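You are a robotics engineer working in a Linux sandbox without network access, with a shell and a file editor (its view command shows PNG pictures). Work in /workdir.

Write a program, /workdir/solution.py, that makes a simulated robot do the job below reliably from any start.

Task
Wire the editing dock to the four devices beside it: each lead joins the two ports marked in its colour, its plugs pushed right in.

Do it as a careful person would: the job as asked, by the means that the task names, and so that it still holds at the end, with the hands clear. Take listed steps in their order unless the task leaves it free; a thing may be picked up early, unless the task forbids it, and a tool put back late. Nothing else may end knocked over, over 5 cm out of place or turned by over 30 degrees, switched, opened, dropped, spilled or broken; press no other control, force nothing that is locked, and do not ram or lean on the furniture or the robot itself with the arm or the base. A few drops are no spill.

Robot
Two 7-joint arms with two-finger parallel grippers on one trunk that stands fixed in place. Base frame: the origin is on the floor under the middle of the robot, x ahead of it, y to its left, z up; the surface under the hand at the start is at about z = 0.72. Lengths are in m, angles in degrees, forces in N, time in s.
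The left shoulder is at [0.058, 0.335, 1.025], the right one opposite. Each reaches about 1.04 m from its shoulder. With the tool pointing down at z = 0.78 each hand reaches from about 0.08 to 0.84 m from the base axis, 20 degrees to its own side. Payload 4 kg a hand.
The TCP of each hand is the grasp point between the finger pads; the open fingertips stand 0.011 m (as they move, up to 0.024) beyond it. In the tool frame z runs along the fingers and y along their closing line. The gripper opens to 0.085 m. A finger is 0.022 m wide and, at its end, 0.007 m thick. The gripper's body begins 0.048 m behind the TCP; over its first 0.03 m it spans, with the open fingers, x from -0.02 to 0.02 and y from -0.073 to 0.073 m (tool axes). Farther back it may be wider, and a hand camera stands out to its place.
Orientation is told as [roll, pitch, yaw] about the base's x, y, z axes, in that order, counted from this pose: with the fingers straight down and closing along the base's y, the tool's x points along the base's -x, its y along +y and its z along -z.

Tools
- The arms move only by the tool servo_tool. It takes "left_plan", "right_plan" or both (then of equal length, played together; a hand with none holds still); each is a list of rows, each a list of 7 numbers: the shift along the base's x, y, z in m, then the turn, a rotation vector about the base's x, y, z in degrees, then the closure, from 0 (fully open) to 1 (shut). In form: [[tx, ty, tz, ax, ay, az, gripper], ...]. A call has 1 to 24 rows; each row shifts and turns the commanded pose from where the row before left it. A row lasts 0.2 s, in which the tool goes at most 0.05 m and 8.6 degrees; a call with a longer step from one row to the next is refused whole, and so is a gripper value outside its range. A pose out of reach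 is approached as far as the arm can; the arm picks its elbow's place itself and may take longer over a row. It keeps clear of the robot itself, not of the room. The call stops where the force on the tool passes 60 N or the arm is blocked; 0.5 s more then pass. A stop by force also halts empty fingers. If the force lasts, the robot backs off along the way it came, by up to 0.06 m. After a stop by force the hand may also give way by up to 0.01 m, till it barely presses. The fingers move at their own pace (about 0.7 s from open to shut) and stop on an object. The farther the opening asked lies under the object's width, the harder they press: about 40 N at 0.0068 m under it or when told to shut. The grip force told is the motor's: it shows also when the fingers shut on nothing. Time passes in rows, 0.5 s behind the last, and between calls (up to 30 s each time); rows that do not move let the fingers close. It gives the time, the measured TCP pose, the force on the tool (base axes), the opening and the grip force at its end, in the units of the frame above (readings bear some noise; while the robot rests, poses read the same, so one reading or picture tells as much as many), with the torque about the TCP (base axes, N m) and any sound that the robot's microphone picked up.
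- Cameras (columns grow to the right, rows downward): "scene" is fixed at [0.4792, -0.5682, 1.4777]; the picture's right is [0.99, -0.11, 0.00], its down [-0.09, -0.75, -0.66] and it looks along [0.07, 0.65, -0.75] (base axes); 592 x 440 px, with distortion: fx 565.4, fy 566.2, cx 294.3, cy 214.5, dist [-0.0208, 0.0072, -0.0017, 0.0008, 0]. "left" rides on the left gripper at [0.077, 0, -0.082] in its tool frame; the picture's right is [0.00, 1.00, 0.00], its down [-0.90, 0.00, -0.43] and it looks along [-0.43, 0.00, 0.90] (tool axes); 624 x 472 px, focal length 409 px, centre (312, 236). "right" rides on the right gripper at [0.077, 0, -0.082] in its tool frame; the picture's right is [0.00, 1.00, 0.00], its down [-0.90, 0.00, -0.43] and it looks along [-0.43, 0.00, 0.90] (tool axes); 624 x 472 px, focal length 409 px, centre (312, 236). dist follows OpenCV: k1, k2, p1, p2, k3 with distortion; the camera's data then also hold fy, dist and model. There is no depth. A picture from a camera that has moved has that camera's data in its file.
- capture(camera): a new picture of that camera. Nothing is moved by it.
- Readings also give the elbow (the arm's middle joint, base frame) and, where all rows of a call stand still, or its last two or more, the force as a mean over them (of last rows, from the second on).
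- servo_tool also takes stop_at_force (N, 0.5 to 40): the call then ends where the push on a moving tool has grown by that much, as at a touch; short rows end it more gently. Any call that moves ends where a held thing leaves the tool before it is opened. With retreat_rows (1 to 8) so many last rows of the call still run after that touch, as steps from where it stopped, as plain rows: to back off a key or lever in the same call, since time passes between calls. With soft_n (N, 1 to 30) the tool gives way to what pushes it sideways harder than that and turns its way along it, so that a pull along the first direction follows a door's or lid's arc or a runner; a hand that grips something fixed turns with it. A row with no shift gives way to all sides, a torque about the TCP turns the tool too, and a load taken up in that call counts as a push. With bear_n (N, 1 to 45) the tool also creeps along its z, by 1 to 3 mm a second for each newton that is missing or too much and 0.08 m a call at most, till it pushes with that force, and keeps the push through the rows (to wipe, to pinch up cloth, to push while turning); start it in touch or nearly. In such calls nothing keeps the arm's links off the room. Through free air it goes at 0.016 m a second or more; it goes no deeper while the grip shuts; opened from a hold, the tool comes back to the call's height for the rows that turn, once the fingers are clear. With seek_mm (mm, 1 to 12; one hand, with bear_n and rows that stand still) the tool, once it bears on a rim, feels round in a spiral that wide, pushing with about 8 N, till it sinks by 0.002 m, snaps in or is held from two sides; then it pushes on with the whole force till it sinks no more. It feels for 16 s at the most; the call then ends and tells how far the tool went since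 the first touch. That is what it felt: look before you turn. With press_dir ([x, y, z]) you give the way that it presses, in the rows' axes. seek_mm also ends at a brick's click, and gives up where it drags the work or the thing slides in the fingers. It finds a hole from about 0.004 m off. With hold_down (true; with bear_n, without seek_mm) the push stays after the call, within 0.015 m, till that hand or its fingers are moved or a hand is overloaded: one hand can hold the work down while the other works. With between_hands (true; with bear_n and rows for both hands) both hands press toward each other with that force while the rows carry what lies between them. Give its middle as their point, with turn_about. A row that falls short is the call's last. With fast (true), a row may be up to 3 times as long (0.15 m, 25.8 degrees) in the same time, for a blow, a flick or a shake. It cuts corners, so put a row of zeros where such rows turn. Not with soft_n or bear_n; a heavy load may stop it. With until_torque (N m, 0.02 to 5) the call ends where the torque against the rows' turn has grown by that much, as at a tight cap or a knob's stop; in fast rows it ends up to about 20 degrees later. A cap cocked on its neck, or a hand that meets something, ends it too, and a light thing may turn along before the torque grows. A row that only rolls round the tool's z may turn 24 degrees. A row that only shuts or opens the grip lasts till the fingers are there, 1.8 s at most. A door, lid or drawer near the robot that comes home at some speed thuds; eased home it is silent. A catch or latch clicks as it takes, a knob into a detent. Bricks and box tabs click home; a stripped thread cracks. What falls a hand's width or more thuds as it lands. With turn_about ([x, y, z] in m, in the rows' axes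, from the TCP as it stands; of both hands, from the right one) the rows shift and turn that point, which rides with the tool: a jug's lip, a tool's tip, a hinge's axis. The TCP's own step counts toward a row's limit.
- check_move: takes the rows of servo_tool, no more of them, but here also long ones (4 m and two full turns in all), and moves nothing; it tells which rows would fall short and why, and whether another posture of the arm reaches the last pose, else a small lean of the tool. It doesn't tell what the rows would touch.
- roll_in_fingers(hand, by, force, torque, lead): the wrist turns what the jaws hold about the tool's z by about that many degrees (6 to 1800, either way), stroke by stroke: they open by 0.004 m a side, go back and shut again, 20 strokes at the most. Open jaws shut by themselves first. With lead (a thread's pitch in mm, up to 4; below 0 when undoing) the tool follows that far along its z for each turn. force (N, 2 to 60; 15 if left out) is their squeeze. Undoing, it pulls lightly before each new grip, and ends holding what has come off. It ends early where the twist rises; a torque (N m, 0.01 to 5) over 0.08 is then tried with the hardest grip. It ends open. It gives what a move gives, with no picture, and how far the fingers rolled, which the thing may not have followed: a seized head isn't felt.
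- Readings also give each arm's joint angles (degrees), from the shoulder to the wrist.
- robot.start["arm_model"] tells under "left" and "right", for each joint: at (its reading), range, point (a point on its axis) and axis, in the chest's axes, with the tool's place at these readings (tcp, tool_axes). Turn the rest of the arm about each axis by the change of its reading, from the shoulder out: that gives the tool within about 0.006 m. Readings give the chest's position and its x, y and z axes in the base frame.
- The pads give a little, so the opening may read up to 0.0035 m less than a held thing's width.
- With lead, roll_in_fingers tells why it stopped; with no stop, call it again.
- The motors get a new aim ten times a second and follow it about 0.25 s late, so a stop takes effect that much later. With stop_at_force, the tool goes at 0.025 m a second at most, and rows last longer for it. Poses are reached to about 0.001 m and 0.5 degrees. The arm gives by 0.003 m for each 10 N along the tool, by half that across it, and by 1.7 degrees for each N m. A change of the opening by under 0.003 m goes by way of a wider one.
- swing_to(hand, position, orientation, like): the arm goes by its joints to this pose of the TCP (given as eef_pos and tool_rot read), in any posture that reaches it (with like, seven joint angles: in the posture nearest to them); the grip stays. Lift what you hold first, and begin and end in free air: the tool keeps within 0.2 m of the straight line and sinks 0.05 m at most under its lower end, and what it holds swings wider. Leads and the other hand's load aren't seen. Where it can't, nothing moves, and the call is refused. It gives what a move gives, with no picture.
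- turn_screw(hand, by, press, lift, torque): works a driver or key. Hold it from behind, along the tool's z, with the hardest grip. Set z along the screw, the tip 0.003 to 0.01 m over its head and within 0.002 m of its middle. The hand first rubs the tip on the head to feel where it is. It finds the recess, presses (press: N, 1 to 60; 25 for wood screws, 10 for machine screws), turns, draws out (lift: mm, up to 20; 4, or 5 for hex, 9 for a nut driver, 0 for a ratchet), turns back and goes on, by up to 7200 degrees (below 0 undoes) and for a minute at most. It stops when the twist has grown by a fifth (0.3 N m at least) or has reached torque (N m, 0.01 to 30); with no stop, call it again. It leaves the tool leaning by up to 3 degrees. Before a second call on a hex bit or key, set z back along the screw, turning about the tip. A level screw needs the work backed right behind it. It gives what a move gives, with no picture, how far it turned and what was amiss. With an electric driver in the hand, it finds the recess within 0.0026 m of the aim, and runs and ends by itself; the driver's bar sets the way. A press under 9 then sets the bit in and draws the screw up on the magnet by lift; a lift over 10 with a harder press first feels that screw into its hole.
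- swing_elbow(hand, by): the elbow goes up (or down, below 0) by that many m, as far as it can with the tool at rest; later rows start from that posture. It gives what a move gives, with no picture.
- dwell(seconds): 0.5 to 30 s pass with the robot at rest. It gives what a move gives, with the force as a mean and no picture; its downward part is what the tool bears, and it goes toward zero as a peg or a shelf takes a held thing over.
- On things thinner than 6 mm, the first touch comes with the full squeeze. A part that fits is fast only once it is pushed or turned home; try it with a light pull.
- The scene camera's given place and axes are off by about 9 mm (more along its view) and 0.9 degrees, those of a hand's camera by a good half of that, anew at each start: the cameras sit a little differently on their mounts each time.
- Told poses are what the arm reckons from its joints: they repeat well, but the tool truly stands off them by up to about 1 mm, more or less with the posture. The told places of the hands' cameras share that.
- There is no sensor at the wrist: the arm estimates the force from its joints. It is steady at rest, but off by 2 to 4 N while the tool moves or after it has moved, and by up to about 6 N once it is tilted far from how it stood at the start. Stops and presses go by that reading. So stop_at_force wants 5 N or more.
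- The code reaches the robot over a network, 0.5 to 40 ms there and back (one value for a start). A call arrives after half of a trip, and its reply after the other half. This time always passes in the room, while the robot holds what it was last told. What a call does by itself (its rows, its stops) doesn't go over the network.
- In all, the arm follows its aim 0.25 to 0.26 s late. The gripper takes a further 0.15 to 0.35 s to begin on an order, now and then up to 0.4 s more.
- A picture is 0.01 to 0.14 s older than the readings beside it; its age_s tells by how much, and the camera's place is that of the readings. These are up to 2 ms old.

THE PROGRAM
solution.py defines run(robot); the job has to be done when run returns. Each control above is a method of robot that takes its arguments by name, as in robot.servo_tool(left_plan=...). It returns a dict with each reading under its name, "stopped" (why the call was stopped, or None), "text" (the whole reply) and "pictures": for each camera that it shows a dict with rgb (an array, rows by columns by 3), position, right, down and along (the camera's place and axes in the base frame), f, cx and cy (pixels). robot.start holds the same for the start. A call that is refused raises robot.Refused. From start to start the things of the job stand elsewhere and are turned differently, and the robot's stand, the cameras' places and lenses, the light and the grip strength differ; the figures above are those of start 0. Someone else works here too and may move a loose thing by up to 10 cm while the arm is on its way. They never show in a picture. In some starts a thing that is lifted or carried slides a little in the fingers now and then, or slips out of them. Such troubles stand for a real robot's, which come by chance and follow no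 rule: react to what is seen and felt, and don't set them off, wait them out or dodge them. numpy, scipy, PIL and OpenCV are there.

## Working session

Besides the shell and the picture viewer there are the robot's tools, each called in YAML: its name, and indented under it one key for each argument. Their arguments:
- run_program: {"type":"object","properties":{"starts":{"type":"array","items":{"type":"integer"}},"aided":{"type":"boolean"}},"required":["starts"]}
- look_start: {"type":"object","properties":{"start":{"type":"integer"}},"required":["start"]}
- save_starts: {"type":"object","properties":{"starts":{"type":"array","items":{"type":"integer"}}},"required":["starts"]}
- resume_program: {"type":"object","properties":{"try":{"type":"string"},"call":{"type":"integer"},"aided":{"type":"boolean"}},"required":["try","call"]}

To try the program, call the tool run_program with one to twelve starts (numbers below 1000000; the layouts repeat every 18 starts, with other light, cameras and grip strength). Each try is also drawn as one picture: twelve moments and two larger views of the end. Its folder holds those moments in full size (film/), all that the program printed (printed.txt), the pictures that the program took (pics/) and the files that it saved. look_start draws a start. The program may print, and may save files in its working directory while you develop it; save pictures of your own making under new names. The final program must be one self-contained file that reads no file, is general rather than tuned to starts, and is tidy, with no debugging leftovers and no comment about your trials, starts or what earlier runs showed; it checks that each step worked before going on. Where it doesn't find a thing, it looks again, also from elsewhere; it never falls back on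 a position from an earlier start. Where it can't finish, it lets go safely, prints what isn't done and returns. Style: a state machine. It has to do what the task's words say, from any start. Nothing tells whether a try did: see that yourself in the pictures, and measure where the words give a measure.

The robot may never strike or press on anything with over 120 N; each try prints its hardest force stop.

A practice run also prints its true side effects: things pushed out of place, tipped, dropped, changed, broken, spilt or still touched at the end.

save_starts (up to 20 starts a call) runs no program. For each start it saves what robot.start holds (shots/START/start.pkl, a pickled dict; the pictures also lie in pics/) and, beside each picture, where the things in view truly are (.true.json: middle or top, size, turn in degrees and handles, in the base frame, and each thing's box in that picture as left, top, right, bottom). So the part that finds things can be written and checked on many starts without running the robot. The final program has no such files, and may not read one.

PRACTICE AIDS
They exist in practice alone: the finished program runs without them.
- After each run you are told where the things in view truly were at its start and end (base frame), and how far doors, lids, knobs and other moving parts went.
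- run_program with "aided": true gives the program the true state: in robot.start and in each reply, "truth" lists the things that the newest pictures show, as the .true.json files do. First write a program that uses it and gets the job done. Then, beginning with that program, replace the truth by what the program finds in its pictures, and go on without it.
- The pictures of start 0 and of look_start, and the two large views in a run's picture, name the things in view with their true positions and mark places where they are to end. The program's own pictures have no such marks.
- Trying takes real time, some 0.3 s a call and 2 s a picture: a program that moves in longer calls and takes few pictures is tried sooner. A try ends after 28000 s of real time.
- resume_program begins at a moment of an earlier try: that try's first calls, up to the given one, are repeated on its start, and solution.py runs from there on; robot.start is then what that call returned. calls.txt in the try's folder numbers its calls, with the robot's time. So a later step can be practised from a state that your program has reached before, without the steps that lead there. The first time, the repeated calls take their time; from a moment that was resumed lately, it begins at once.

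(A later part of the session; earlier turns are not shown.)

run_program:
  starts: [0]
  aided: true

```text
start 0: the program ran to its end; ended at 414 s after 284 calls; force stops 0; side effects: none; picture: runs/012_start0/film.png
truly, at the start (base frame, m): red lead middle [0.64, 0.059, 0.733]; red plug middle [0.652, -0.162, 0.736], turned -177.0 degrees; red plug middle [0.628, 0.277, 0.735], turned 3.0 degrees; blue lead middle [0.568, 0.055, 0.733]; blue plug middle [0.58, -0.165, 0.736], turned -177.0 degrees; blue plug middle [0.556, 0.273, 0.735], turned 3.0 degrees; white lead middle [0.679, 0.0, 0.734]; white plug middle [0.667, 0.218, 0.736], turned 3.0 degrees; white plug middle [0.691, -0.219, 0.736], turned -177.0 degrees; yellow lead middle [0.607, -0.004, 0.734]; yellow plug middle [0.595, 0.218, 0.737], turned 3.0 degrees; yellow plug middle [0.62, -0.226, 0.737], turned -177.0 degrees; dock board middle [0.684, 0.03, 0.788], turned -87.0 degrees
truly, at the end (base frame, m): red lead middle [0.592, 0.2, 0.746]; red plug middle [0.704, 0.102, 0.763], turned -87.0 degrees; red plug middle [0.693, 0.306, 0.762], turned -87.0 degrees; blue lead middle [0.649, 0.066, 0.751]; blue plug middle [0.707, 0.055, 0.763], turned -87.0 degrees; blue plug middle [0.699, 0.198, 0.763], turned -84.0 degrees; white lead middle [0.605, -0.09, 0.749]; white plug middle [0.708, 0.008, 0.763], turned -87.0 degrees; white plug middle [0.716, -0.141, 0.764], turned -85.0 degrees; yellow lead middle [0.622, -0.119, 0.746]; yellow plug middle [0.714, -0.038, 0.763], turned -91.0 degrees; yellow plug middle [0.726, -0.25, 0.763], turned -90.0 degrees
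The fingers missed the plug for the dock (red).
The fingers missed the plug for the dock (red).
carry: stopped in row 3 (right hand): the held thing left the tool; the commanded pose is now the measured one
All four leads are connected.
```

```bash
cd /workdir; ls runs | tail -5; cat runs/012_start0/log.txt | cut -c1-220 | head -150; wc -l src/*.py
```

```text
010_start1
010_start14
010_start5
011_start0
012_start0
get_ready  t=0 c=0 
find_board  t=28 c=4 
   pic 1 left
calibrate  t=30 c=7 
   pic 2 right
   pic 3 right
   pic 4 right
   pic 5 right
   pic 6 right
   pic 7 right
   pic 8 right
   board 35 rings [3.2 0.1 1.4] [-0.1 -0.   0. ] abs [723.5  32.5 732.4] [ 3.1 -0.   0. ] mount [-0.2  4.   1.7] [ 0.1 -0.1  0. ]
   pic 9 left
   pic 10 left
   pic 11 left
   pic 12 left
   pic 13 left
   pic 14 left
   pic 15 left
   board 35 rings [-1.9  0.  -1.1] [ 0.5 -0.   0. ] abs [723.7  31.8 729.9] [ 3.1 -0.   0. ] mount [ 1.3 -1.6 -2.7] [-0.5  0.1  0.1]
next_port left t=60 c=39 bias [array([-0.3,  0.6,  0.9]), array([ 0. ,  0.7, -1.7])]
===== dock (white) try 1
find_plug left t=60 c=39 
   pic 16 left
   board 4 rings [-0.3  0.  -0. ] [-0.1 -0.   0. ]
   fit white HDMI 1 seen 1.00 at [-45.7 204.9   5.2] [90.4  0.5  0.3] moved [-1.1  0.7 -0.3] [0.4 0.5 0.3] err [-1.3 -0.6  0.8] [0.4 0.5 0.3]
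approach left t=63 c=42 
   pic 17 left
   fit white HDMI 1 seen 1.00 at [-46.  206.7   5.1] [90.  -0.3  0.2] moved [ 1.7  0.3 -0.1] [-0.4 -0.9 -0.2] err [ 0.5 -0.3  0.6] [ 0.  -0.3  0.2]
   fit white HDMI 2 seen 0.97 at [-46.2 205.3   6.3] [89.7 -0.8 -0.9] moved [-1.4  0.2  1.2] [-0.3 -0.5 -1.1] err [-0.9 -0.1  1.9] [-0.3 -0.8 -0.9]
take left t=67 c=44 slide 29 aside 16 tilt 15 roll -10
carry left t=75 c=49 w 0.0213 held [18.2 -0.  -3.6] [  0.  -15.6  -0.5] dev [-0.3  0.7  1.1] [ 0.2 -0.2  0. ]
aim left t=79 c=51 
   pic 18 left
   board 2 rings [ 1.   0.4 -0. ] [-0. -0.  0.]
   pic 19 left
   fit white HDMI 1 seen 0.66 at [-84.9 -24.5  44.5] [-0.3  0.   1. ] moved [ 0.8 -1.  -0.8] [-0.2  0.   0.8] err [ 0.3 -1.3  0.7] [-0.2 -1.   1. ]
insert left t=82 c=55 w 0.0207 held [18.8 -1.  -4.6] [ -0.2 -15.6   0.2]
   call 58 left F [ 1.  -1.1 -0.8] w 0.0207 stopped in row 3 (left hand): it sank and bears again, or is held from two sides; the commanded pose is now the measured one ['the left tool went since the first touch: [0.0073
release left t=88 c=58 plug at [-0.3 -0.8 -0.2] [-0.3  0.7  1. ] stretch 0.651
   pic 20 left
   board 5 rings [-0.6 -0.4 -0. ] [ 0. -0.  0.]
   fit white HDMI 1 seen 0.97 at [ -0.2 -23.5  32.1] [0.2 0.5 0.1] moved [ 0.8 -0.   0.1] [0.2 0.5 0.1] err [ 0.3 -1.3  0.4] [ 0.3 -0.5  0.2]
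>> Connected: dock (white).
next_port left t=92 c=62 
===== dock (red) try 1
find_plug left t=92 c=62 
   pic 21 right
   board 4 rings [0.4 0.6 0. ] [-0.1 -0.   0. ]
   fit red USB-C 1 seen 0.24 at [ -81.4 -205.     5.2] [-89.1   0.   -0. ] moved [-2.   0.6  0.2] [ 0.9  0.  -0. ] err [0.2 0.6 0.6] [-0.1  0.  -0. ]
   fit red USB-A 1 seen 1.00 at [ -81.5 -205.2    4.9] [-89.3   0.4  -0. ] moved [-1.8  0.5 -0.1] [ 0.7  0.4 -0. ] err [0.4 0.5 0.3] [-0.4  0.4 -0. ]
approach right t=98 c=66 
   pic 22 right
   fit red USB-A 1 seen 0.95 at [ -82.1 -206.8    4.8] [-89.6  -0.3  -0. ] moved [ 1.6 -0.7 -0.1] [-0.3 -0.8  0. ] err [ 2.  -0.2  0.2] [-0.7 -0.3 -0. ]
   fit red USB-A 2 seen 0.95 at [ -82.1 -205.4    6.3] [-89.5  -0.3  -0.1] moved [-1.4  0.   1.5] [ 0.1  0.  -0. ] err [ 0.6 -0.1  1.7] [-0.6 -0.3 -0.1]
take right t=102 c=68 slide -17 aside -0 tilt 15 roll -0
>> The fingers missed the plug for the dock (red).
let_go right t=108 c=72 
next_port right t=112 c=74 
===== dock (red) try 2
find_plug right t=112 c=74 
   pic 23 right
   board 4 rings [-0.3  0.   0. ] [ 0. -0.  0.]
   fit red USB-C 1 seen 0.24 at [ -96.9 -232.2    5.1] [-101.5   -0.1   -0.1] moved [-0.4 -2.   0.1] [-4.  -0.1 -0.1] err [0.2 0.7 0.5] [ 0.4 -0.1 -0.1]
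   fit red USB-A 1 seen 1.00 at [ -96.9 -232.3    4.5] [-101.6   -0.5    0. ] moved [-0.3 -2.  -0.5] [-4.1 -0.5  0. ] err [ 0.3  0.7 -0.1] [ 0.3 -0.5  0. ]
approach right t=115 c=76 
   pic 24 right
   fit red USB-A 1 seen 1.00 at [ -97.5 -233.8    4.8] [-102.    -0.2   -0.2] moved [ 1.6 -0.3  0.3] [-0.4  0.3 -0.2] err [1.9 0.4 0.2] [-0.1 -0.2 -0.2]
   fit red USB-A 2 seen 0.97 at [ -97.4 -232.4    6.2] [-102.2    0.9   -0.8] moved [-1.4 -0.1  1.4] [-0.2  1.1 -0.7] err [0.5 0.3 1.6] [-0.2  0.9 -0.8]
take right t=119 c=78 slide -29 aside 0 tilt 15 roll 0
   call 83 right F [-0.1  1.3  5.2] w 0.0  []
>> The fingers missed the plug for the dock (red).
let_go right t=127 c=83 
next_port right t=131 c=85 
===== dock (red) try 3
find_plug right t=131 c=85 
   pic 25 right
   board 4 rings [-0.1  0.3  0. ] [ 0. -0.  0.]
   fit red USB-C 1 seen 0.37 at [-108.5 -267.4    5.2] [-99.6   0.2  -0. ] moved [-1.4 -0.7  0.2] [-2.1  0.2 -0. ] err [0.7 0.9 0.6] [ 2.3  0.2 -0. ]
   fit red USB-A 1 seen 0.87 at [-109.1 -267.4    4.6] [-101.3    0.1    0. ] moved [-1.3 -1.3 -0.4] [-3.8  0.1  0. ] err [0.8 0.4 0.1] [0.7 0.1 0. ]
approach right t=136 c=88 
   pic 26 right
   fit red USB-A 1 seen 1.00 at [-109.5 -268.8    4.9] [-101.3    0.3   -0. ] moved [ 1.5 -0.1  0.2] [-0.1  0.2 -0.1] err [2.2 0.3 0.3] [ 0.6  0.3 -0. ]
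   fit red USB-A 2 seen 0.84 at [-109.4 -267.7    6. ] [-101.4    0.9   -1.2] moved [-1.1 -0.1  1.1] [-0.   0.5 -1.2] err [1.1 0.1 1.4] [ 0.6  0.9 -1.2]
take right t=140 c=90 slide 46 aside 0 tilt 15 roll 0
carry right t=148 c=94 w 0.0168 held [16.8 -0.  -2.7] [  0.  -14.5  -0.5] dev [ 1.1  0.4 -0.3] [ 0.   0.4 -0.1]
aim right t=154 c=96 
   pic 27 right
   board 3 rings [-0.2 -0.9  0. ] [ 0. -0.  0.]
   pic 28 right
   fit red USB-A 1 seen 0.85 at [-85.6  70.2  44.9] [-0.4 -1.5  0.8] moved [ 0.  -0.4 -0.5] [-0.3 -1.5  0.6] err [ 0.8 -0.7  0.7] [ 0.6 -0.5  0.8]
insert right t=157 c=100 w 0.0171 held [16.7 -0.4 -3.1] [ -0.3 -16.   -0. ]
   call 103 right F [-0.8  1.7 -0.6] w 0.0171 stopped in row 3 (right hand): it sank and bears again, or is held from two sides; the commanded pose is now the measured one ['the right tool went since the first touch: [0.
release right t=163 c=103 plug at [-0.4  0.5  0. ] [-0.5 -0.1 -1. ] stretch 0.709
   pic 29 right
   board 5 rings [-0.2  0.5  0. ] [ 0.1 -0.   0. ]
   fit red USB-A 1 seen 1.00 at [-0.  70.8 32.2] [-0.3  0.6 -0.2] moved [1.  0.3 0.2] [-0.3  0.6 -0.2] err [ 1.  -0.5  0.6] [-0.2  0.6 -0.2]
>> Connected: dock (red).
next_port right t=166 c=107 
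===== preview screen try 1
find_plug right t=166 c=107 
   pic 30 right
   board 4 rings [0.7 0.3 0. ] [-0.1 -0.   0. ]
   fit white HDMI 1 seen 1.00 at [ -37.  -272.1    4.9] [-27.4  -2.1   0.1] moved [-2.6  0.7 -0.6] [ 2.6 -2.1  0.1] err [ 1.5 -0.4  0.6] [-0.5  4.9  0.2]
   fit white HDMI 1 seen 0.29 at [-0.6 -4.6  6.2] [-1.   0.5  1.9] moved [2.4 0.4 0.7] [-1.   0.5  1.9] err [  0.1  18.5 -25.6] [-1.1 -0.5  1.9]
approach right t=170 c=110 
   pic 31 right
   fit white HDMI 1 seen 0.95 at [ -37.6 -272.4    5.3] [-27.9  -5.1  -0.4] moved [-0.4 -0.5  0.4] [-0.5 -3.1 -0.6] err [ 1.  -0.9  0.9] [-1.   1.9 -0.3]
   fit white HDMI 2 seen 0.98 at [ -38.3 -271.8    6.1] [-27.7  -6.2  -0.4] moved [-1.   0.2  0.7] [ 0.2 -1.1  0.1] err [ 0.1 -0.7  1.6] [-0.8  0.8 -0.3]
take right t=172 c=112 slide -0 aside -0 tilt 15 roll 0
carry right t=177 c=116 w 0.0213 held [18.1  0.  -2.6] [  0.  -21.4  -0. ] dev [-0.2 -0.2 -0.2] [-0.3  0.2 -0.3]
aim right t=178 c=117 
   pic 32 right
   board 3 rings [-0.6 -0.2  0. ] [ 0.1 -0.   0. ]
   pic 33 right
   fit white HDMI 1 seen 0.64 at [ -83.7 -173.    45.4] [-0.4  0.5 -1.5] moved [ 1.6 -0.4 -0.3] [-0.3  0.5 -1.6] err [ 0.7 -0.4  0.8] [-0.4  0.5 -1.5]
insert right t=183 c=121 w 0.0207 held [19.5 -0.4 -3.5] [ -0.3 -20.9  -1.7]
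   call 124 right F [-0.3  0.8 -0.4] w 0.0207 stopped in row 3 (right hand): it sank and bears again, or is held from two sides; the commanded pose is now the measured one ['the right tool went since the first touch: [0.
release right t=189 c=124 plug at [ 1.4  0.3 -0. ] [-0.3  0.3 -0.7] stretch 0.569
   pic 34 right
   board 4 rings [0.4 0.2 0. ] [-0. -0.  0.]
   fit white HDMI 1 seen 1.00 at [   0.3 -171.9   32.1] [-0.1  0.3  0.2] moved [1.3 0.6 0.1] [-0.1  0.3  0.2] err [-0.2 -0.6  0.6] [-0.2  0.3  0.2]
>> Connected: preview screen.
next_port right t=193 c=128 
===== dock (yellow) try 1
find_plug right t=193 c=128 
   pic 35 left
   board 3 rings [-0.5 -1.  -0. ] [ 0.1 -0.   0. ]
   fit yellow RJ45 1 seen 1.00 at [-113.9  247.6    6. ] [84.2 -0.1 -0.3] moved [-1.4  1.5 -0.5] [ 1.7 -0.1 -0.3] err [-1.4 -0.2  0.5] [-0.7 -0.1 -0.3]
approach left t=199 c=132 
   pic 36 left
   fit yellow RJ45 1 seen 1.00 at [-114.2  249.2    6. ] [84.6 -0.8 -0.3] moved [1.6 0.5 0. ] [ 0.4 -0.7 -0. ] err [0.1 0.3 0.5] [-0.4 -0.8 -0.3]
   fit yellow RJ45 2 seen 0.98 at [-114.3  247.7    7.6] [84.5  1.  -0.7] moved [-1.5 -0.   1.6] [-0.1  1.8 -0.4] err [-1.4  0.3  2.1] [-0.4  1.  -0.7]
take left t=202 c=134 slide -0 aside 0 tilt 15 roll 0
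carry left t=208 c=138 w 0.0153 held [18.  -0.  -1.5] [  0.  -14.3  -0.1] dev [0.3 0.2 0.1] [ 0.   0.3 -0.4]
aim left t=213 c=140 
   pic 37 left
   board 3 rings [1.2 0.7 0. ] [-0.1 -0.   0. ]
   pic 38 left
   fit yellow RJ45 1 seen 0.78 at [-84.2 -71.8  45.1] [ 0.3 -3.1  1. ] moved [ 0.2 -0.7 -0.7] [ 0.3 -3.   1.3] err [-1.3 -1.1  0.8] [ 0.3 -2.1  1. ]
insert left t=216 c=144 w 0.0147 held [18.1 -0.7 -2.2] [  0.3 -17.3   1.2]
   call 147 left F [ 0.9 -0.2 -1.4] w 0.0147 stopped in row 3 (left hand): it sank and bears again, or is held from two sides; the commanded pose is now the measured one ['the left tool went since the first touch: [0.009
release left t=230 c=147 plug at [-1.7 -0.5  0.1] [ 0.4 -1.4  2.4] stretch 0.682
   pic 39 left
   board 5 rings [-0.8 -0.5 -0. ] [ 0.2 -0.   0. ]
   fit yellow RJ45 1 seen 1.00 at [ -0.3 -70.7  32.1] [0.1 0.4 0.3] moved [ 0.7 -0.2  0.1] [0.1 0.4 0.3] err [-0.2 -1.3  0.4] [ 0.2 -0.6  0.3]
>> Connected: dock (yellow).
next_port left t=234 c=151 
===== backup unit try 1
find_plug left t=234 c=151 
   91 src/a_model.py
   98 src/b_view.py
  100 src/c_board.py
  174 src/d_plug.py
  135 src/e_arm.py
   66 src/f_grasp.py
  357 src/g_job.py
   68 src/z_dev.py
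 1089 total
```

```bash
cd /workdir; cat src/a_model.py src/b_view.py
```

```text
"""Wire the editing dock to its four devices, one plug at a time.

Frames (x forward, y left, z up):
  board  on the board's top, under the middle of the dock's face; x points into the ports
  plug   in the middle of the plug's shoulder; x points along its tip
  hand   between the ends of the shut fingers; z runs up them, the camera sits at -x
"""
from collections import namedtuple
from itertools import combinations, product

import cv2
import numpy as np
from scipy.ndimage import gaussian_filter1d, map_coordinates
from scipy.optimize import least_squares
from scipy.spatial.transform import Rotation

# ---------------------------------------------------------------- the equipment

Kind = namedtuple("Kind", "name length width height tip tip_width tip_height")
USB_A = Kind("USB-A", 0.030, 0.017, 0.010, 0.0095, 0.012, 0.0045)
USB_C = Kind("USB-C", 0.028, 0.014, 0.009, 0.0065, 0.0084, 0.003)
HDMI = Kind("HDMI", 0.032, 0.021, 0.011, 0.009, 0.014, 0.005)
RJ45 = Kind("RJ45", 0.028, 0.015, 0.013, 0.013, 0.0117, 0.008)
RELIEF = 0.010
EDGE_RADIUS = 0.002

Port = namedtuple("Port", "name colour y kind")
BACKUP = Port("backup unit", "red", 0.275, USB_C)
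READER = Port("card reader", "blue", 0.168, USB_C)
DOCK_RED = Port("dock (red)", "red", 0.0705, USB_A)
DOCK_BLUE = Port("dock (blue)", "blue", 0.0235, USB_A)
DOCK_WHITE = Port("dock (white)", "white", -0.0235, HDMI)
DOCK_YELLOW = Port("dock (yellow)", "yellow", -0.0705, RJ45)
SCREEN = Port("preview screen", "white", -0.1725, HDMI)
SERVER = Port("picture server", "yellow", -0.283, RJ45)

# Inner leads go first and dock ends before device ends, so that no lead winds round another.
PORTS = (DOCK_WHITE, DOCK_RED, SCREEN, DOCK_YELLOW, BACKUP, SERVER, DOCK_BLUE, READER)
PORT_HEIGHT = 0.032
RING_OUTER, RING_INNER = (0.036, 0.026), (0.023, 0.015)

# Devices and carrying handles in the board frame: (x from, x to, y from, y to, height).
OBSTACLES = np.array([
    (0.0, 0.09, 0.235, 0.315, 0.076),
    (0.0, 0.09, 0.130, 0.207, 0.063),
    (0.0, 0.10, -0.100, 0.100, 0.060),
    (0.0, 0.07, -0.235, -0.110, 0.125),
    (0.0, 0.10, -0.323, -0.243, 0.110),
    (-0.09, 0.01, 0.330, 0.340, 0.040),
    (-0.09, 0.01, -0.340, -0.330, 0.040),
])
BOARD_FRONT, BOARD_END, BOARD_THICKNESS = -0.189, 0.35, 0.011
TABLE_HEIGHT = 0.72


# ---------------------------------------------------------------- geometry

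def frame(position=(0, 0, 0), heading=0.0, pitch=0.0, roll=0.0):
    """A pose as a 4x4 matrix. Angles are in degrees, and pitch raises the nose."""
    pose = np.eye(4)
    pose[:3, :3] = Rotation.from_euler("ZYX", [heading, -pitch, roll], degrees=True).as_matrix()
    pose[:3, 3] = position
    return pose


def angles(pose):
    """Heading, pitch and roll of a pose."""
    return Rotation.from_matrix(pose[:3, :3]).as_euler("ZYX", degrees=True) * [1, -1, 1]


def nudge(vector):
    """The pose of a small shift and rotation vector (radians)."""
    pose = np.eye(4)
    pose[:3, :3] = Rotation.from_rotvec(vector[3:6]).as_matrix()
    pose[:3, 3] = vector[:3]
    return pose


def apply(pose, points):
    return np.asarray(points) @ pose[:3, :3].T + pose[:3, 3]


def unit(vectors):
    return vectors / np.linalg.norm(vectors, axis=-1, keepdims=True)


def port_frame(port):
    return frame((0, port.y, PORT_HEIGHT))


inv = np.linalg.inv


# ---------------------------------------------------------------- pictures

class View:
    """A picture of a hand camera, with the camera's told pose and its mounting error."""

    def __init__(self, picture, opening, mount):
        self.focal = np.array([picture["f"], picture.get("fy", picture["f"])])
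        self.centre = np.array([picture["cx"], picture["cy"]]) - 0.5
        rgb = picture["rgb"]
        if picture.get("dist") is not None:
            lens = np.array([[self.focal[0], 0, self.centre[0]], [0, self.focal[1], self.centre[1]], [0, 0, 1]])
            rgb = cv2.undistort(rgb, lens, np.array(picture["dist"], float))
        self.rgb = rgb.astype(np.float32)
        axes = np.array([picture["right"], picture["down"], picture["along"]]).T
        self.told = np.eye(4)
        self.told[:3, :3] = Rotation.from_matrix(axes).as_matrix()
        self.told[:3, 3] = picture["position"]
        self.opening = opening
        self.mount = mount
        self.channels = {}

    @property
    def pose(self):
        return self.told @ self.mount

    def project(self, points, pose=None):
        """Pixels of points given in the base frame."""
        pose = self.pose if pose is None else pose
        local = (np.asarray(points) - pose[:3, 3]) @ pose[:3, :3]
        return local[..., :2] / np.maximum(local[..., 2:], 1e-3) * self.focal + self.centre

    def on_plane(self, pixels, height):
        """Where the rays through these pixels meet a level plane."""
        rays = np.c_[(pixels - self.centre) / self.focal, np.ones(len(pixels))] @ self.pose[:3, :3].T
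        return self.pose[:3, 3] + rays * (height - self.pose[2, 3]) / np.minimum(rays[:, 2:], -1e-3)

    def inside(self, pixels, margin=4):
        size = np.array(self.rgb.shape[1::-1])
        return ((pixels >= margin) & (pixels < size - margin)).all(-1)

    def shows(self, pixels):
        """Which pixels lie in the picture and are not hidden by the fingers."""
        across, down = np.moveaxis((pixels - self.centre) / self.focal, -1, 0)
        inner = self.opening / 2 / 0.135 - 0.02
        outer = self.opening / 2 / 0.10 + 0.16 + 1.8 * np.maximum(down - 0.27, 0)
        hidden = (down > 0.07 + self.opening) & (abs(across) > inner) & (abs(across) < outer)
        return self.inside(pixels) & ~hidden

    def channel(self, colour):
        """An image that is bright where the picture has this colour."""
        if colour not in self.channels:
            red, green, blue = cv2.split(self.rgb)
            self.channels[colour] = {"red": red - green, "blue": blue - red, "yellow": green - blue,
                                     "white": (red + green + blue) / 3}[colour]
        return self.channels[colour]


def tint(rgb, colour):
    """How surely each pixel is red, blue or yellow, from 0 to 1, whatever its brightness."""
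    red, green, blue = cv2.split(np.log(cv2.GaussianBlur(rgb, (0, 0), 0.7) + 6))
    if colour == "red":
        level = np.minimum(red - green - 0.55, (red - green) - (green - blue) - 0.25)
    elif colour == "blue":
        level = blue - red - 0.48
    else:
        level = np.minimum(green - blue - 0.72, (green - blue) - (red - green) - 0.45)
    return np.clip(0.5 + level / 0.3, 0, 1)


def sample(image, pixels):
    return map_coordinates(image, [pixels[..., 1], pixels[..., 0]], order=1, mode="nearest")


def image_normals(view, points, along, outward):
    """Pixels of points on edges, and the edges' outward normals in the picture."""
    pixels = view.project(points)
    tangent = unit(view.project(points + 1e-3 * along) - pixels)
    normals = np.stack([-tangent[:, 1], tangent[:, 0]], 1)
    side = ((view.project(points + 1e-3 * outward) - pixels) * normals).sum(1)
    return pixels, normals * np.where(side < 0, -1, 1)[:, None]


def slopes(image, pixels, normals, offsets):
    """How steeply the image falls along each normal, at half-pixel offsets from each pixel."""
    tangents = np.stack([-normals[:, 1], normals[:, 0]], 1)
    line = pixels[:, None] + offsets[None, :, None] * normals[:, None]
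    profile = np.mean([sample(image, line + k * tangents[:, None]) for k in (-1, 0, 1)], 0)
    return -2 * gaussian_filter1d(profile, 1.6, axis=1, order=1)


def peaks(values, offsets):
    """Place and height of each row's highest value, between the samples."""
    k = np.clip(values.argmax(1), 1, len(offsets) - 2)
    before, top, after = (values[np.arange(len(values)), k + step] for step in (-1, 0, 1))
    fraction = np.clip(0.5 * (before - after) / np.minimum(before - 2 * top + after, -1e-9), -1, 1)
    return offsets[k] + fraction * (offsets[1] - offsets[0]), top
```

```bash
cd /workdir; cat src/c_board.py src/d_plug.py
```

```text
# ---------------------------------------------------------------- finding the board by its port marks

def ring_outline():
    """Points on the edges of a port's coloured ring, and their directions away from the colour."""
    points, outward = [], []
    for (width, height), sign in ((RING_OUTER, 1), (RING_INNER, -1)):
        for side, part in product((-1, 1), np.linspace(-0.6, 0.6, 5)):
            points += [(0, side * width / 2, part * height / 2), (0, part * width / 2, side * height / 2)]
            outward += [(0, side * sign, 0), (0, 0, side * sign)]
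    return np.array(points), np.array(outward, float)


RING_POINTS, RING_OUTWARD = ring_outline()
Sighting = namedtuple("Sighting", "view port points pixels normals")


def spot_board(view):
    """A rough board pose from the pattern of the coloured rings, or None."""
    height = TABLE_HEIGHT + BOARD_THICKNESS
    spots = []
    for colour in ("red", "blue", "yellow"):
        mask = (tint(view.rgb, colour) > 0.5).astype(np.uint8)
        _, _, stats, centres = cv2.connectedComponentsWithStats(mask)
        for (_, _, width, rows, area), centre in zip(stats[1:], centres[1:]):
            place = view.on_plane(centre[None], height + PORT_HEIGHT)[0]
            size = max(width, rows) / view.focal[0] * np.linalg.norm(place - view.pose[:3, 3])
            if area > 25 and 0.022 < size < 0.065 and not mask[int(centre[1] + 0.5), int(centre[0] + 0.5)]:
                spots.append((colour, place[:2]))
    pairs = [(port, place) for port in PORTS for colour, place in spots if colour == port.colour]
    best = []
    for (port_a, a), (port_b, b) in combinations(pairs, 2):
        span = port_b.y - port_a.y
        if span == 0 or abs(np.linalg.norm(b - a) - abs(span)) > 0.005 + 0.08 * abs(span):
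            continue
        left = (b - a) / span
        facing = (a - view.pose[:2, 3]) @ [left[1], -left[0]] > 0
        agreeing = {port: place for port, place in pairs
                    if np.linalg.norm(a + (port.y - port_a.y) * left - place) < 0.012}
        if facing and len(agreeing) > len(best):
            best = agreeing
    if len(best) < 3:
        return None
    left, origin = np.polyfit([port.y for port in best], list(best.values()), 1)
    return frame((*origin, height), np.degrees(np.arctan2(-left[0], left[1])))


def sight_ring(view, board, port, slack):
    """The edges of one port's ring, looked for within slack of where the board's pose puts it."""
    points = apply(port_frame(port), RING_POINTS)
    outward = RING_OUTWARD @ board[:3, :3].T
    pixels, normals = image_normals(view, apply(board, points), np.cross(outward, board[:3, 0]), outward)
    if view.shows(pixels).mean() < 0.7:
        return None
    image = view.channel(port.colour)
    radius = int(slack * view.focal[0] / np.linalg.norm(apply(board, points[0]) - view.pose[:3, 3])) + 1
    shifts = np.mgrid[-radius:radius + 1, -radius:radius + 1].reshape(2, -1).T[:, None]
    contrast = sample(image, pixels + shifts - 1.5 * normals) - sample(image, pixels + shifts + 1.5 * normals)
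    pixels = pixels + shifts[np.clip(contrast, -20, 20).mean(1).argmax()]
    offsets = np.arange(-2.5, 2.6, 0.5)
    distance, strength = peaks(slopes(image, pixels, normals, offsets), offsets)
    good = view.shows(pixels) & (abs(distance) < 1.9) & (strength > max(2.5, 0.3 * np.median(strength)))
    if good.mean() < 0.5:
        return None
    return Sighting(view, port, points[good], (pixels + distance[:, None] * normals)[good], normals[good])


def fit_board(views, board, slack, calibrate=False):
    """Fit the board's pose, and if asked the camera's mounting error, to the rings in these views.

    Returns the pose, the mounting error and the sightings that agree with them.
    """
    mount, agreeing = views[0].mount, []
    if calibrate:
        spread = [0.05, 0.05, 0.02, 0.1] + [0.005] * 3 + [0.01] * 3
    else:
        spread = [slack, slack, 1e-5, slack]
    for reach in (slack, 0.002):
        sightings = [sight_ring(view, board, port, reach) for view in views for port in PORTS]
        sightings = [sighting for sighting in sightings if sighting]
        if not sightings:
            return board, mount, []

        def poses(steps):
            change = steps * spread
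            return board @ nudge([*change[:3], 0, 0, change[3]]), mount @ nudge(change[4:]) if calibrate else mount

        def misses(steps):
            pose, error = poses(steps)
            return [((s.view.project(apply(pose, s.points), s.view.told @ error) - s.pixels) * s.normals).sum(1)
                    for s in sightings]

        steps = least_squares(lambda x: np.concatenate(misses(x) + [x]), np.zeros(len(spread)),
                              loss="soft_l1", f_scale=1.0).x
        agreeing = [s for s, miss in zip(sightings, misses(steps)) if np.median(abs(miss)) < 1.2]
        board, mount = poses(steps)
        for view in views:
            view.mount = mount
    return board, mount, agreeing


# ---------------------------------------------------------------- finding plugs and cables

class Plan:
    """A view redrawn as a plan of a part of the board, one millimetre to the pixel."""

    STEP = 0.001

    def __init__(self, view, board, height, centre, reach):
        self.corner = np.asarray(centre[:2]) - reach
        self.board = board
        count = int(2 * reach / self.STEP)
        grid = np.mgrid[:count, :count].transpose(1, 2, 0) * self.STEP + self.corner
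        pixels = view.project(apply(board, np.dstack([grid, np.full((count, count), height)])))
        hidden = np.zeros(view.rgb.shape[:2], np.uint8)
        for x0, x1, y0, y1, top in OBSTACLES:
            corners = view.project(apply(board, list(product((x0, x1), (y0, y1), (0, top)))))
            cv2.fillConvexPoly(hidden, cv2.convexHull(np.clip(corners, -5000, 5000).astype(np.int32)), 1)
        self.valid = view.shows(pixels) & (sample(hidden, pixels) == 0) & (grid[..., 0] < 0)
        self.rgb = cv2.remap(view.rgb, pixels.astype(np.float32), None, cv2.INTER_LINEAR)

    def mask(self, colour):
        """How surely each pixel shows a lead of this colour, from 0 to 1."""
        if not self.valid.any():
            return np.zeros(self.valid.shape, np.float32)
        if colour != "white":
            return tint(self.rgb, colour) * self.valid
        palest = self.rgb.min(2)
        filled = np.where(self.valid, palest, np.median(palest[self.valid]))
        ground = cv2.medianBlur(filled.astype(np.uint8), 55)
        neutral = palest > 0.68 * self.rgb.max(2)
        return np.clip((palest / (ground + 3.0) - 1.2) / 0.3, 0, 1).astype(np.float32) * (neutral & self.valid)

    def at(self, image, points):
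        """The image's values at points given in the base frame."""
        cells = (apply(inv(self.board), points)[..., :2] - self.corner) / self.STEP
        return sample(image, cells[..., ::-1])

    def pose(self, cell, heading, height):
        return self.board @ frame((*(self.corner + np.array(cell) * self.STEP), height), heading)


def plug_stencil(kind, heading):
    """Weights that add up to about 1 over a plug's mask: body and cable sleeve for, surroundings against."""
    x, y = np.mgrid[-32:33, -32:33] * Plan.STEP
    cos, sin = np.cos(np.radians(heading)), np.sin(np.radians(heading))
    along, across = x * cos + y * sin, abs(y * cos - x * sin)
    front, side = kind.length / 2, kind.width / 2
    body = (abs(along) < front - 0.001) & (across < side - 0.001)
    sleeve = (along < -front - 0.002) & (along > -front - 0.016) & (across < 0.002)
    flanks = (abs(along) < front + 0.008) & (across > side + 0.003) & (across < side + 0.008)
    shoulders = (abs(along) > front + 0.004) & (abs(along) < front + 0.009) & (across > 0.0055) & (across < side + 0.003)
    beyond = (along > front + 0.004) & (along < front + 0.016) & (across < 0.002)
    parts = ((body, 0.85), (sleeve, 0.15), (flanks, -0.6), (shoulders, -0.25), (beyond, -0.1))
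    return sum(part * weight / part.sum() for part, weight in parts).astype(np.float32)


def spot_plugs(plan, colour, kind):
    """Rough poses of the plugs of this colour that lie in the plan, the surest first."""
    mask = plan.mask(colour).astype(np.float32)
    headings = np.arange(-180, 180, 7.5)
    scores = np.array([cv2.filter2D(mask, -1, plug_stencil(kind, heading), borderType=cv2.BORDER_CONSTANT)
                       for heading in headings])
    thick = cv2.morphologyEx(mask, cv2.MORPH_OPEN, cv2.getStructuringElement(cv2.MORPH_ELLIPSE, (9, 9)))
    best, found = scores.max(0) * (cv2.blur(thick, (15, 15)) > 0.35), []
    while best.max() > 0.45:
        cell = np.unravel_index(best.argmax(), best.shape)
        middle = plan.pose(cell, headings[scores[:, cell[0], cell[1]].argmax()], kind.height / 2)
        found.append(middle @ frame((kind.length / 2, 0, 0)))
        cv2.circle(best, (int(cell[1]), int(cell[0])), 22, 0, -1)
    return found


def box_outline(eye, middle, size, radius):
    """Points on the outline of a rounded box seen from eye, with their edge and outward directions."""
    half, rows = np.array(size) / 2 - radius, []
    for axis, signs in product(range(3), product((-1, 1), repeat=2)):
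        along = np.eye(3)[axis]
        faces = np.roll(np.eye(3), -axis, 0)[1:] * np.array(signs)[:, None]
        edge = middle + faces.sum(0) * half
        if np.prod(faces @ (eye - edge)) < 0:
            outward = unit(np.cross(along, eye - edge))
            outward *= np.sign(outward @ faces.sum(0))
            for part in np.linspace(-0.9, 0.9, 2 + int(half[axis] / 0.0009)):
                rows.append((edge + part * half * along + radius * outward, along, outward))
    return np.array(rows)


def plug_outline(view, plug, kind):
    """The outlines of a plug's body and of its metal tip, as far as this view sees them."""
    eye = apply(inv(plug), view.pose[:3, 3])
    middle, size = np.array([-kind.length / 2, 0, 0]), np.array([kind.length, kind.width, kind.height])
    body = box_outline(eye, middle, size, EDGE_RADIUS)
    sleeve = np.outer(np.linspace(-kind.length, -kind.length - RELIEF - 0.005, 12), (1, 0, 0))
    gaps = np.linalg.norm(np.cross(sleeve[:, None] - eye, unit(body[:, 0] - eye)), axis=2).min(0)
    tip = box_outline(eye, np.array([kind.tip / 2, 0, 0]), (kind.tip, kind.tip_width, kind.tip_height), 0.0004)
    rays = tip[:, None, 0] + unit(eye - tip[:, None, 0]) * np.linspace(0, 0.03, 31)[:, None]
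    covered = (abs(rays - middle) < size / 2 + 0.0002).all(2).any(1)
    return body[gaps > 0.004], tip[~covered]


class Outline:
    """One part of a plug's outline in one view, and the image in which it shows best."""

    def __init__(self, view, plug, rows, colour):
        self.view, self.points = view, rows[:, 0]
        self.image, self.signed = view.channel(colour), colour != "white"
        self.flank = (abs(rows[:, 2, 1]) > 0.7) & self.signed
        along, outward = rows[:, 1] @ plug[:3, :3].T, rows[:, 2] @ plug[:3, :3].T
        self.pixels, self.normals = image_normals(view, apply(plug, self.points), along, outward)

    def contrast(self, fall):
        return fall if self.signed else np.maximum(fall, -0.8 * fall)

    def scores(self, poses, blur):
        """For each pose, roughly how many of the points have an edge under them."""
        pixels = self.view.project(np.einsum("nij,kj->nki", poses[:, :3, :3], self.points) + poses[:, None, :3, 3])
        fall = sample(self.image, pixels - blur * self.normals) - sample(self.image, pixels + blur * self.normals)
        return np.tanh(self.contrast(fall) / 15).sum(1)

    def snap(self, reach):
        """Move the pixels onto the nearest edges in the image."""
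        offsets = np.arange(-reach, reach + 0.1, 0.5)
        distance, strength = peaks(self.contrast(slopes(self.image, self.pixels, self.normals, offsets)), offsets)
        self.found = self.view.inside(self.pixels) & (strength > 2) & (abs(distance) < reach - 0.5)
        self.pixels = self.pixels + distance[:, None] * self.normals

    def misses(self, plug, shading):
        """How far the pose puts the points from their edges. Shade makes flanks look a little narrow."""
        offset = ((self.view.project(apply(plug, self.points)) - self.pixels) * self.normals).sum(1)
        return (offset - shading * self.flank)[self.found]


def fit_plug(views, plug, colour, kind, spread):
    """Fit a plug's pose to its outline in the views.

    spread tells how far off the given pose may be: three shifts (m), then roll, pitch and heading (degrees).
    Returns the pose and the share of the body's outline that was seen where the pose puts it.
    """
    spread = np.r_[spread[:3], np.radians(spread[3:])]
    middle = frame((-kind.length / 2, 0, 0))

    def pose_of(steps):
        return plug @ middle @ nudge(steps[:6] * spread) @ inv(middle)

    def outlines(pose):
        parts = [(view, *plug_outline(view, pose, kind)) for view in views]
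        return ([Outline(view, pose, body, colour) for view, body, _ in parts],
                [Outline(view, pose, tip, "white") for view, _, tip in parts if len(tip)])

    steps, draws = np.zeros(7), np.random.default_rng(0)
    bodies, tips = outlines(plug)
    count = sum(len(body.points) for body in bodies)
    for width, blur in ((1.0, 3.0), (0.4, 2.0), (0.2, 1.5)):
        trials = np.vstack([steps, steps + width * np.c_[draws.standard_normal((500, 6)), np.zeros(500)]])
        poses = np.array([pose_of(trial) for trial in trials])
        scores = sum(part.scores(poses, blur) for part in bodies + tips) / count
        steps = trials[(scores - 0.006 * (trials ** 2).sum(1)).argmax()]

    for reach in (4, 3, 3):
        bodies, tips = outlines(pose_of(steps))
        for part in bodies + tips:
            part.snap(reach)

        def costs(trial):
            pose = pose_of(trial)
            return np.r_[np.concatenate([weight * np.arcsinh(part.misses(pose, 1.5 * trial[6]) / 0.5)
                                         for parts, weight in ((bodies, 1), (tips, 0.5)) for part in parts]), 2.5 * trial]

        steps = least_squares(costs, steps).x
    pose = pose_of(steps)
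    seen = sum((abs(body.misses(pose, np.clip(1.5 * steps[6], 0, 1.2))) < 1).sum() for body in bodies)
    return pose, float(seen / sum(len(body.points) for body in bodies))
```

```bash
cd /workdir; cat src/e_arm.py src/f_grasp.py
```

```text
# ---------------------------------------------------------------- the arms

FINGERTIP = 0.0235
WRIST = np.array([0, 0, 0.333])
CAMERA = np.array([-0.077, 0, 0.1055])
CAMERA_AXIS = np.array([0.43, 0, -0.903])
WIDE_OPEN = 0.085
NEAREST, EASY, FARTHEST = 0.265, 0.70, 0.725

# With the wrist turned over, the last joint is in mid-range and the hand can face either way along the board.
TURNED_WRIST = [-25, 32, -62, 83, -150, -82, -40]
PLAIN_WRIST = [-25, 32, -62, 83, 30, 82, 140]


class Interrupted(Exception):
    """A move was stopped or fell short."""


class Arm:
    """One arm with its gripper and camera. Poses are those of the hand frame, as its camera tells places."""

    def __init__(self, robot, side):
        self.robot, self.side = robot, side
        self.sign = 1 if side == "left" else -1
        self.reading = robot.start
        model = robot.start["arm_model"][side]
        self.shoulder = robot.start["chest position"] + model["point"][1] @ np.array(robot.start["chest axes"])
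        self.closure = 0.0
        self.bias = np.zeros(3)
        self.mount = np.eye(4)
        self.board_height = None
        self.heard = ""

    @property
    def pose(self):
        roll, pitch, yaw = self.reading[self.side + "_tool_rot"]
        return frame(self.reading[self.side + "_eef_pos"] + self.bias, yaw, -pitch, roll) @ frame((0, 0, -FINGERTIP))

    @property
    def opening(self):
        return self.reading[self.side + "_grip_width"]

    def stretch(self, pose):
        """How far the wrist is from the shoulder at this pose."""
        return np.linalg.norm(apply(pose, WRIST) - self.shoulder)

    def nearest_reachable(self, pose):
        """The pose, shifted level if it lies too near to the shoulder or too far from it."""
        out = apply(pose, WRIST) - self.shoulder
        level = np.sqrt(np.clip(out @ out, NEAREST ** 2, FARTHEST ** 2) - out[2] ** 2)
        return frame((*(unit(out[:2]) * level - out[:2]), 0)) @ pose

    def look(self):
        return View(self.robot.capture(camera=self.side)["pictures"][self.side], self.opening, self.mount)

    def play(self, rows, **options):
        """Run rows of shift and turn with the present grip. Returns why they stopped, or None."""
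        plan = [[*map(float, row), self.closure] for row in rows]
        self.reading = self.robot.servo_tool(**{self.side + "_plan": plan}, **options)
        self.heard += " ".join(line for line in self.reading["text"].split("\n") if line.startswith("heard"))
        return self.reading["stopped"]

    def move(self, *poses, step=0.045, turn=8.0):
        """Go through the poses in straight lines, by at most step (m) and turn (degrees) a row."""
        rows, last = [], self.pose
        for pose in poses:
            shift = apply(pose, (0, 0, FINGERTIP)) - apply(last, (0, 0, FINGERTIP))
            twist = Rotation.from_matrix(pose[:3, :3] @ last[:3, :3].T).as_rotvec(degrees=True)
            count = int(max(np.linalg.norm(shift) / step, np.linalg.norm(twist) / turn)) + 1
            rows += [np.r_[shift, twist] / count] * count
            last = pose
        for first in range(0, len(rows), 24):
            stopped = self.play(rows[first:first + 24])
            if stopped:
                raise Interrupted(stopped)

    def settle(self, pose, step=0.01):
        """Go to a pose, and correct what the arm missed it by."""
        for _ in range(3):
            self.move(pose, step=step)
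            miss = inv(pose) @ self.pose
            if np.linalg.norm(miss[:3, 3]) < 0.0009 and abs(angles(miss)).max() < 0.8:
                return
        if np.linalg.norm(miss[:3, 3]) > 0.004 or abs(angles(miss)).max() > 3:
            raise Interrupted("the pose is out of reach")

    def grip(self, opening):
        self.closure = float(np.clip(1 - opening / WIDE_OPEN, 0, 1))
        self.play(np.zeros((3, 6)))

    def get_ready(self):
        """Swing to the working posture in front of the shoulder."""
        place = (self.shoulder + (0.43, -0.085 * self.sign, 0.025)).tolist()
        for posture in (TURNED_WRIST, PLAIN_WRIST, TURNED_WRIST):
            try:
                self.reading = self.robot.swing_to(hand=self.side, position=place, orientation=[0, 0, 0], like=posture)
            except self.robot.Refused:
                continue
            if posture is TURNED_WRIST and not self.reading["stopped"]:
                return

    def rise(self, height):
        """Draw the hand up along its fingers, if it is under this height."""
        pose = self.pose
        if pose[2, 3] < height - 0.003:
            self.move(pose @ frame((0, 0, (height - pose[2, 3]) / pose[2, 2])), step=0.03)

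    def park(self):
        self.move(frame(self.shoulder + (0.34, 0.04 * self.sign, 0)))


def gripper_points(opening):
    """Points on the gripper and its camera, in the hand frame."""
    half = opening / 2
    heights = np.arange(0, 0.14, 0.005)
    widths = np.interp(heights, (0, 0.02, 0.051, 0.095, 0.11, 0.135),
                       (half + 0.008, half + 0.012, half + 0.031, max(0.067, half + 0.031), 0.067, 0.045))
    depths = np.interp(heights, (0, 0.03, 0.051, 0.1, 0.115), (0.011, 0.012, 0.02, 0.02, 0.038))
    body = [(x * depth, y * width, z) for z, width, depth in zip(heights, widths, depths)
            for x, y in product((-1, 0, 1), np.linspace(-1, 1, 9))]
    return np.vstack([body, CAMERA + list(product(np.linspace(-0.022, 0.022, 4), repeat=3))])


def clearance(hand, points):
    """The least distance from the gripper's points to the devices and handles, for a pose in the board frame."""
    x, y, z = apply(hand, points).T[..., None]
    x0, x1, y0, y1, top = OBSTACLES.T
    return np.maximum.reduce([x0 - x, x - x1, y0 - y, y - y1, z - top]).min()


def aim_camera(target, distance, heading, pitch, roll):
    """The hand's pose that puts the target in the middle of its picture."""
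    return frame(target, heading, pitch, roll) @ frame(-CAMERA - distance * CAMERA_AXIS)


# ---------------------------------------------------------------- planning a grasp and a way to the port

Grasp = namedtuple("Grasp", "landing beside final opening")
PAD_SETBACK = 0.018
TILT = 15
COLOURS = ("red", "blue", "yellow", "white")


def level(pose):
    """The pose's footprint on the board."""
    return frame((pose[0, 3], pose[1, 3], 0), angles(pose)[0])


def straddle(spot, opening, ahead, aside, tilt, roll):
    """The hand's pose with its lowest finger corner just over the board, relative to a footprint."""
    height = 0.0013 + 0.011 * np.sin(np.radians(tilt)) + (opening / 2 + 0.007) * abs(np.sin(np.radians(roll)))
    return spot @ frame((ahead, aside, height), 0, tilt, roll)


def finger_prints(spot, opening, ahead):
    """Points of the board that the two fingertips would come down on."""
    across = opening / 2 + np.linspace(0, 0.008, 5)
    return apply(spot, list(product(ahead + np.linspace(-0.013, 0.013, 14), np.r_[across, -across], [0.002])))


def plan_grasp(plug, kind, clutter=None):
    """How to take a plug (board frame) by its flanks, or None.

    The fingers land where no cable lies and slide along the plug to their place. Close to a device they come down
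    leaning away from it, and draw the plug aside as they straighten.
    """
    spot, opening = level(plug), kind.width + 0.008
    points = gripper_points(opening)
    slides = [0.0]
    if clutter:
        slides = sorted(np.arange(-0.036, 0.049, 0.006), key=lambda slide: 1.5 * abs(slide) - 0.5 * slide
                        + 2.0 * clutter(finger_prints(spot, opening, slide - PAD_SETBACK)).mean())
    leans = [(0, 0)] + [(side * shift, -side * roll) for roll, shift, side in
                        product((5, 10, 14), (0.008, 0.016, 0.024, 0.032), (1, -1))]
    for slide, (aside, roll), tilt in product(slides, leans, (TILT, 22, 28)):
        poses = [straddle(spot, opening, slide - PAD_SETBACK, 0, tilt, roll),
                 straddle(spot, opening, -PAD_SETBACK, 0, tilt, roll),
                 straddle(spot, opening, -PAD_SETBACK, aside, tilt, 0)]
        if all(clearance(pose, points) > 0.003 for pose in [*poses[::-1], poses[0] @ frame((0, 0, 0.04))]):
            return Grasp(*poses, opening)
    return None


def way_to_port(plug, port, round_others):
    """Poses (board frame) that lead a lifted plug in front of its port.

    A plug that has to cross the board draws its cable out from under the connected leads by going round their loops.
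    """
    x, y = plug[:2, 3]
    side = np.sign(y - port.y)
    way = []
    if abs(y - port.y) > 0.13:
        if round_others:
            way = [frame((min(x, -0.20), y - 0.02 * side, 0.04), 85 * side),
                   frame((-0.29, y - 0.095 * side, 0.04), 70 * side),
                   frame((-0.23, port.y + 0.03 * side, 0.065), 25 * side)]
        else:
            way = [frame((min(x, -0.13), y - 0.055 * side, 0.055), 45 * side)]
    return way
```

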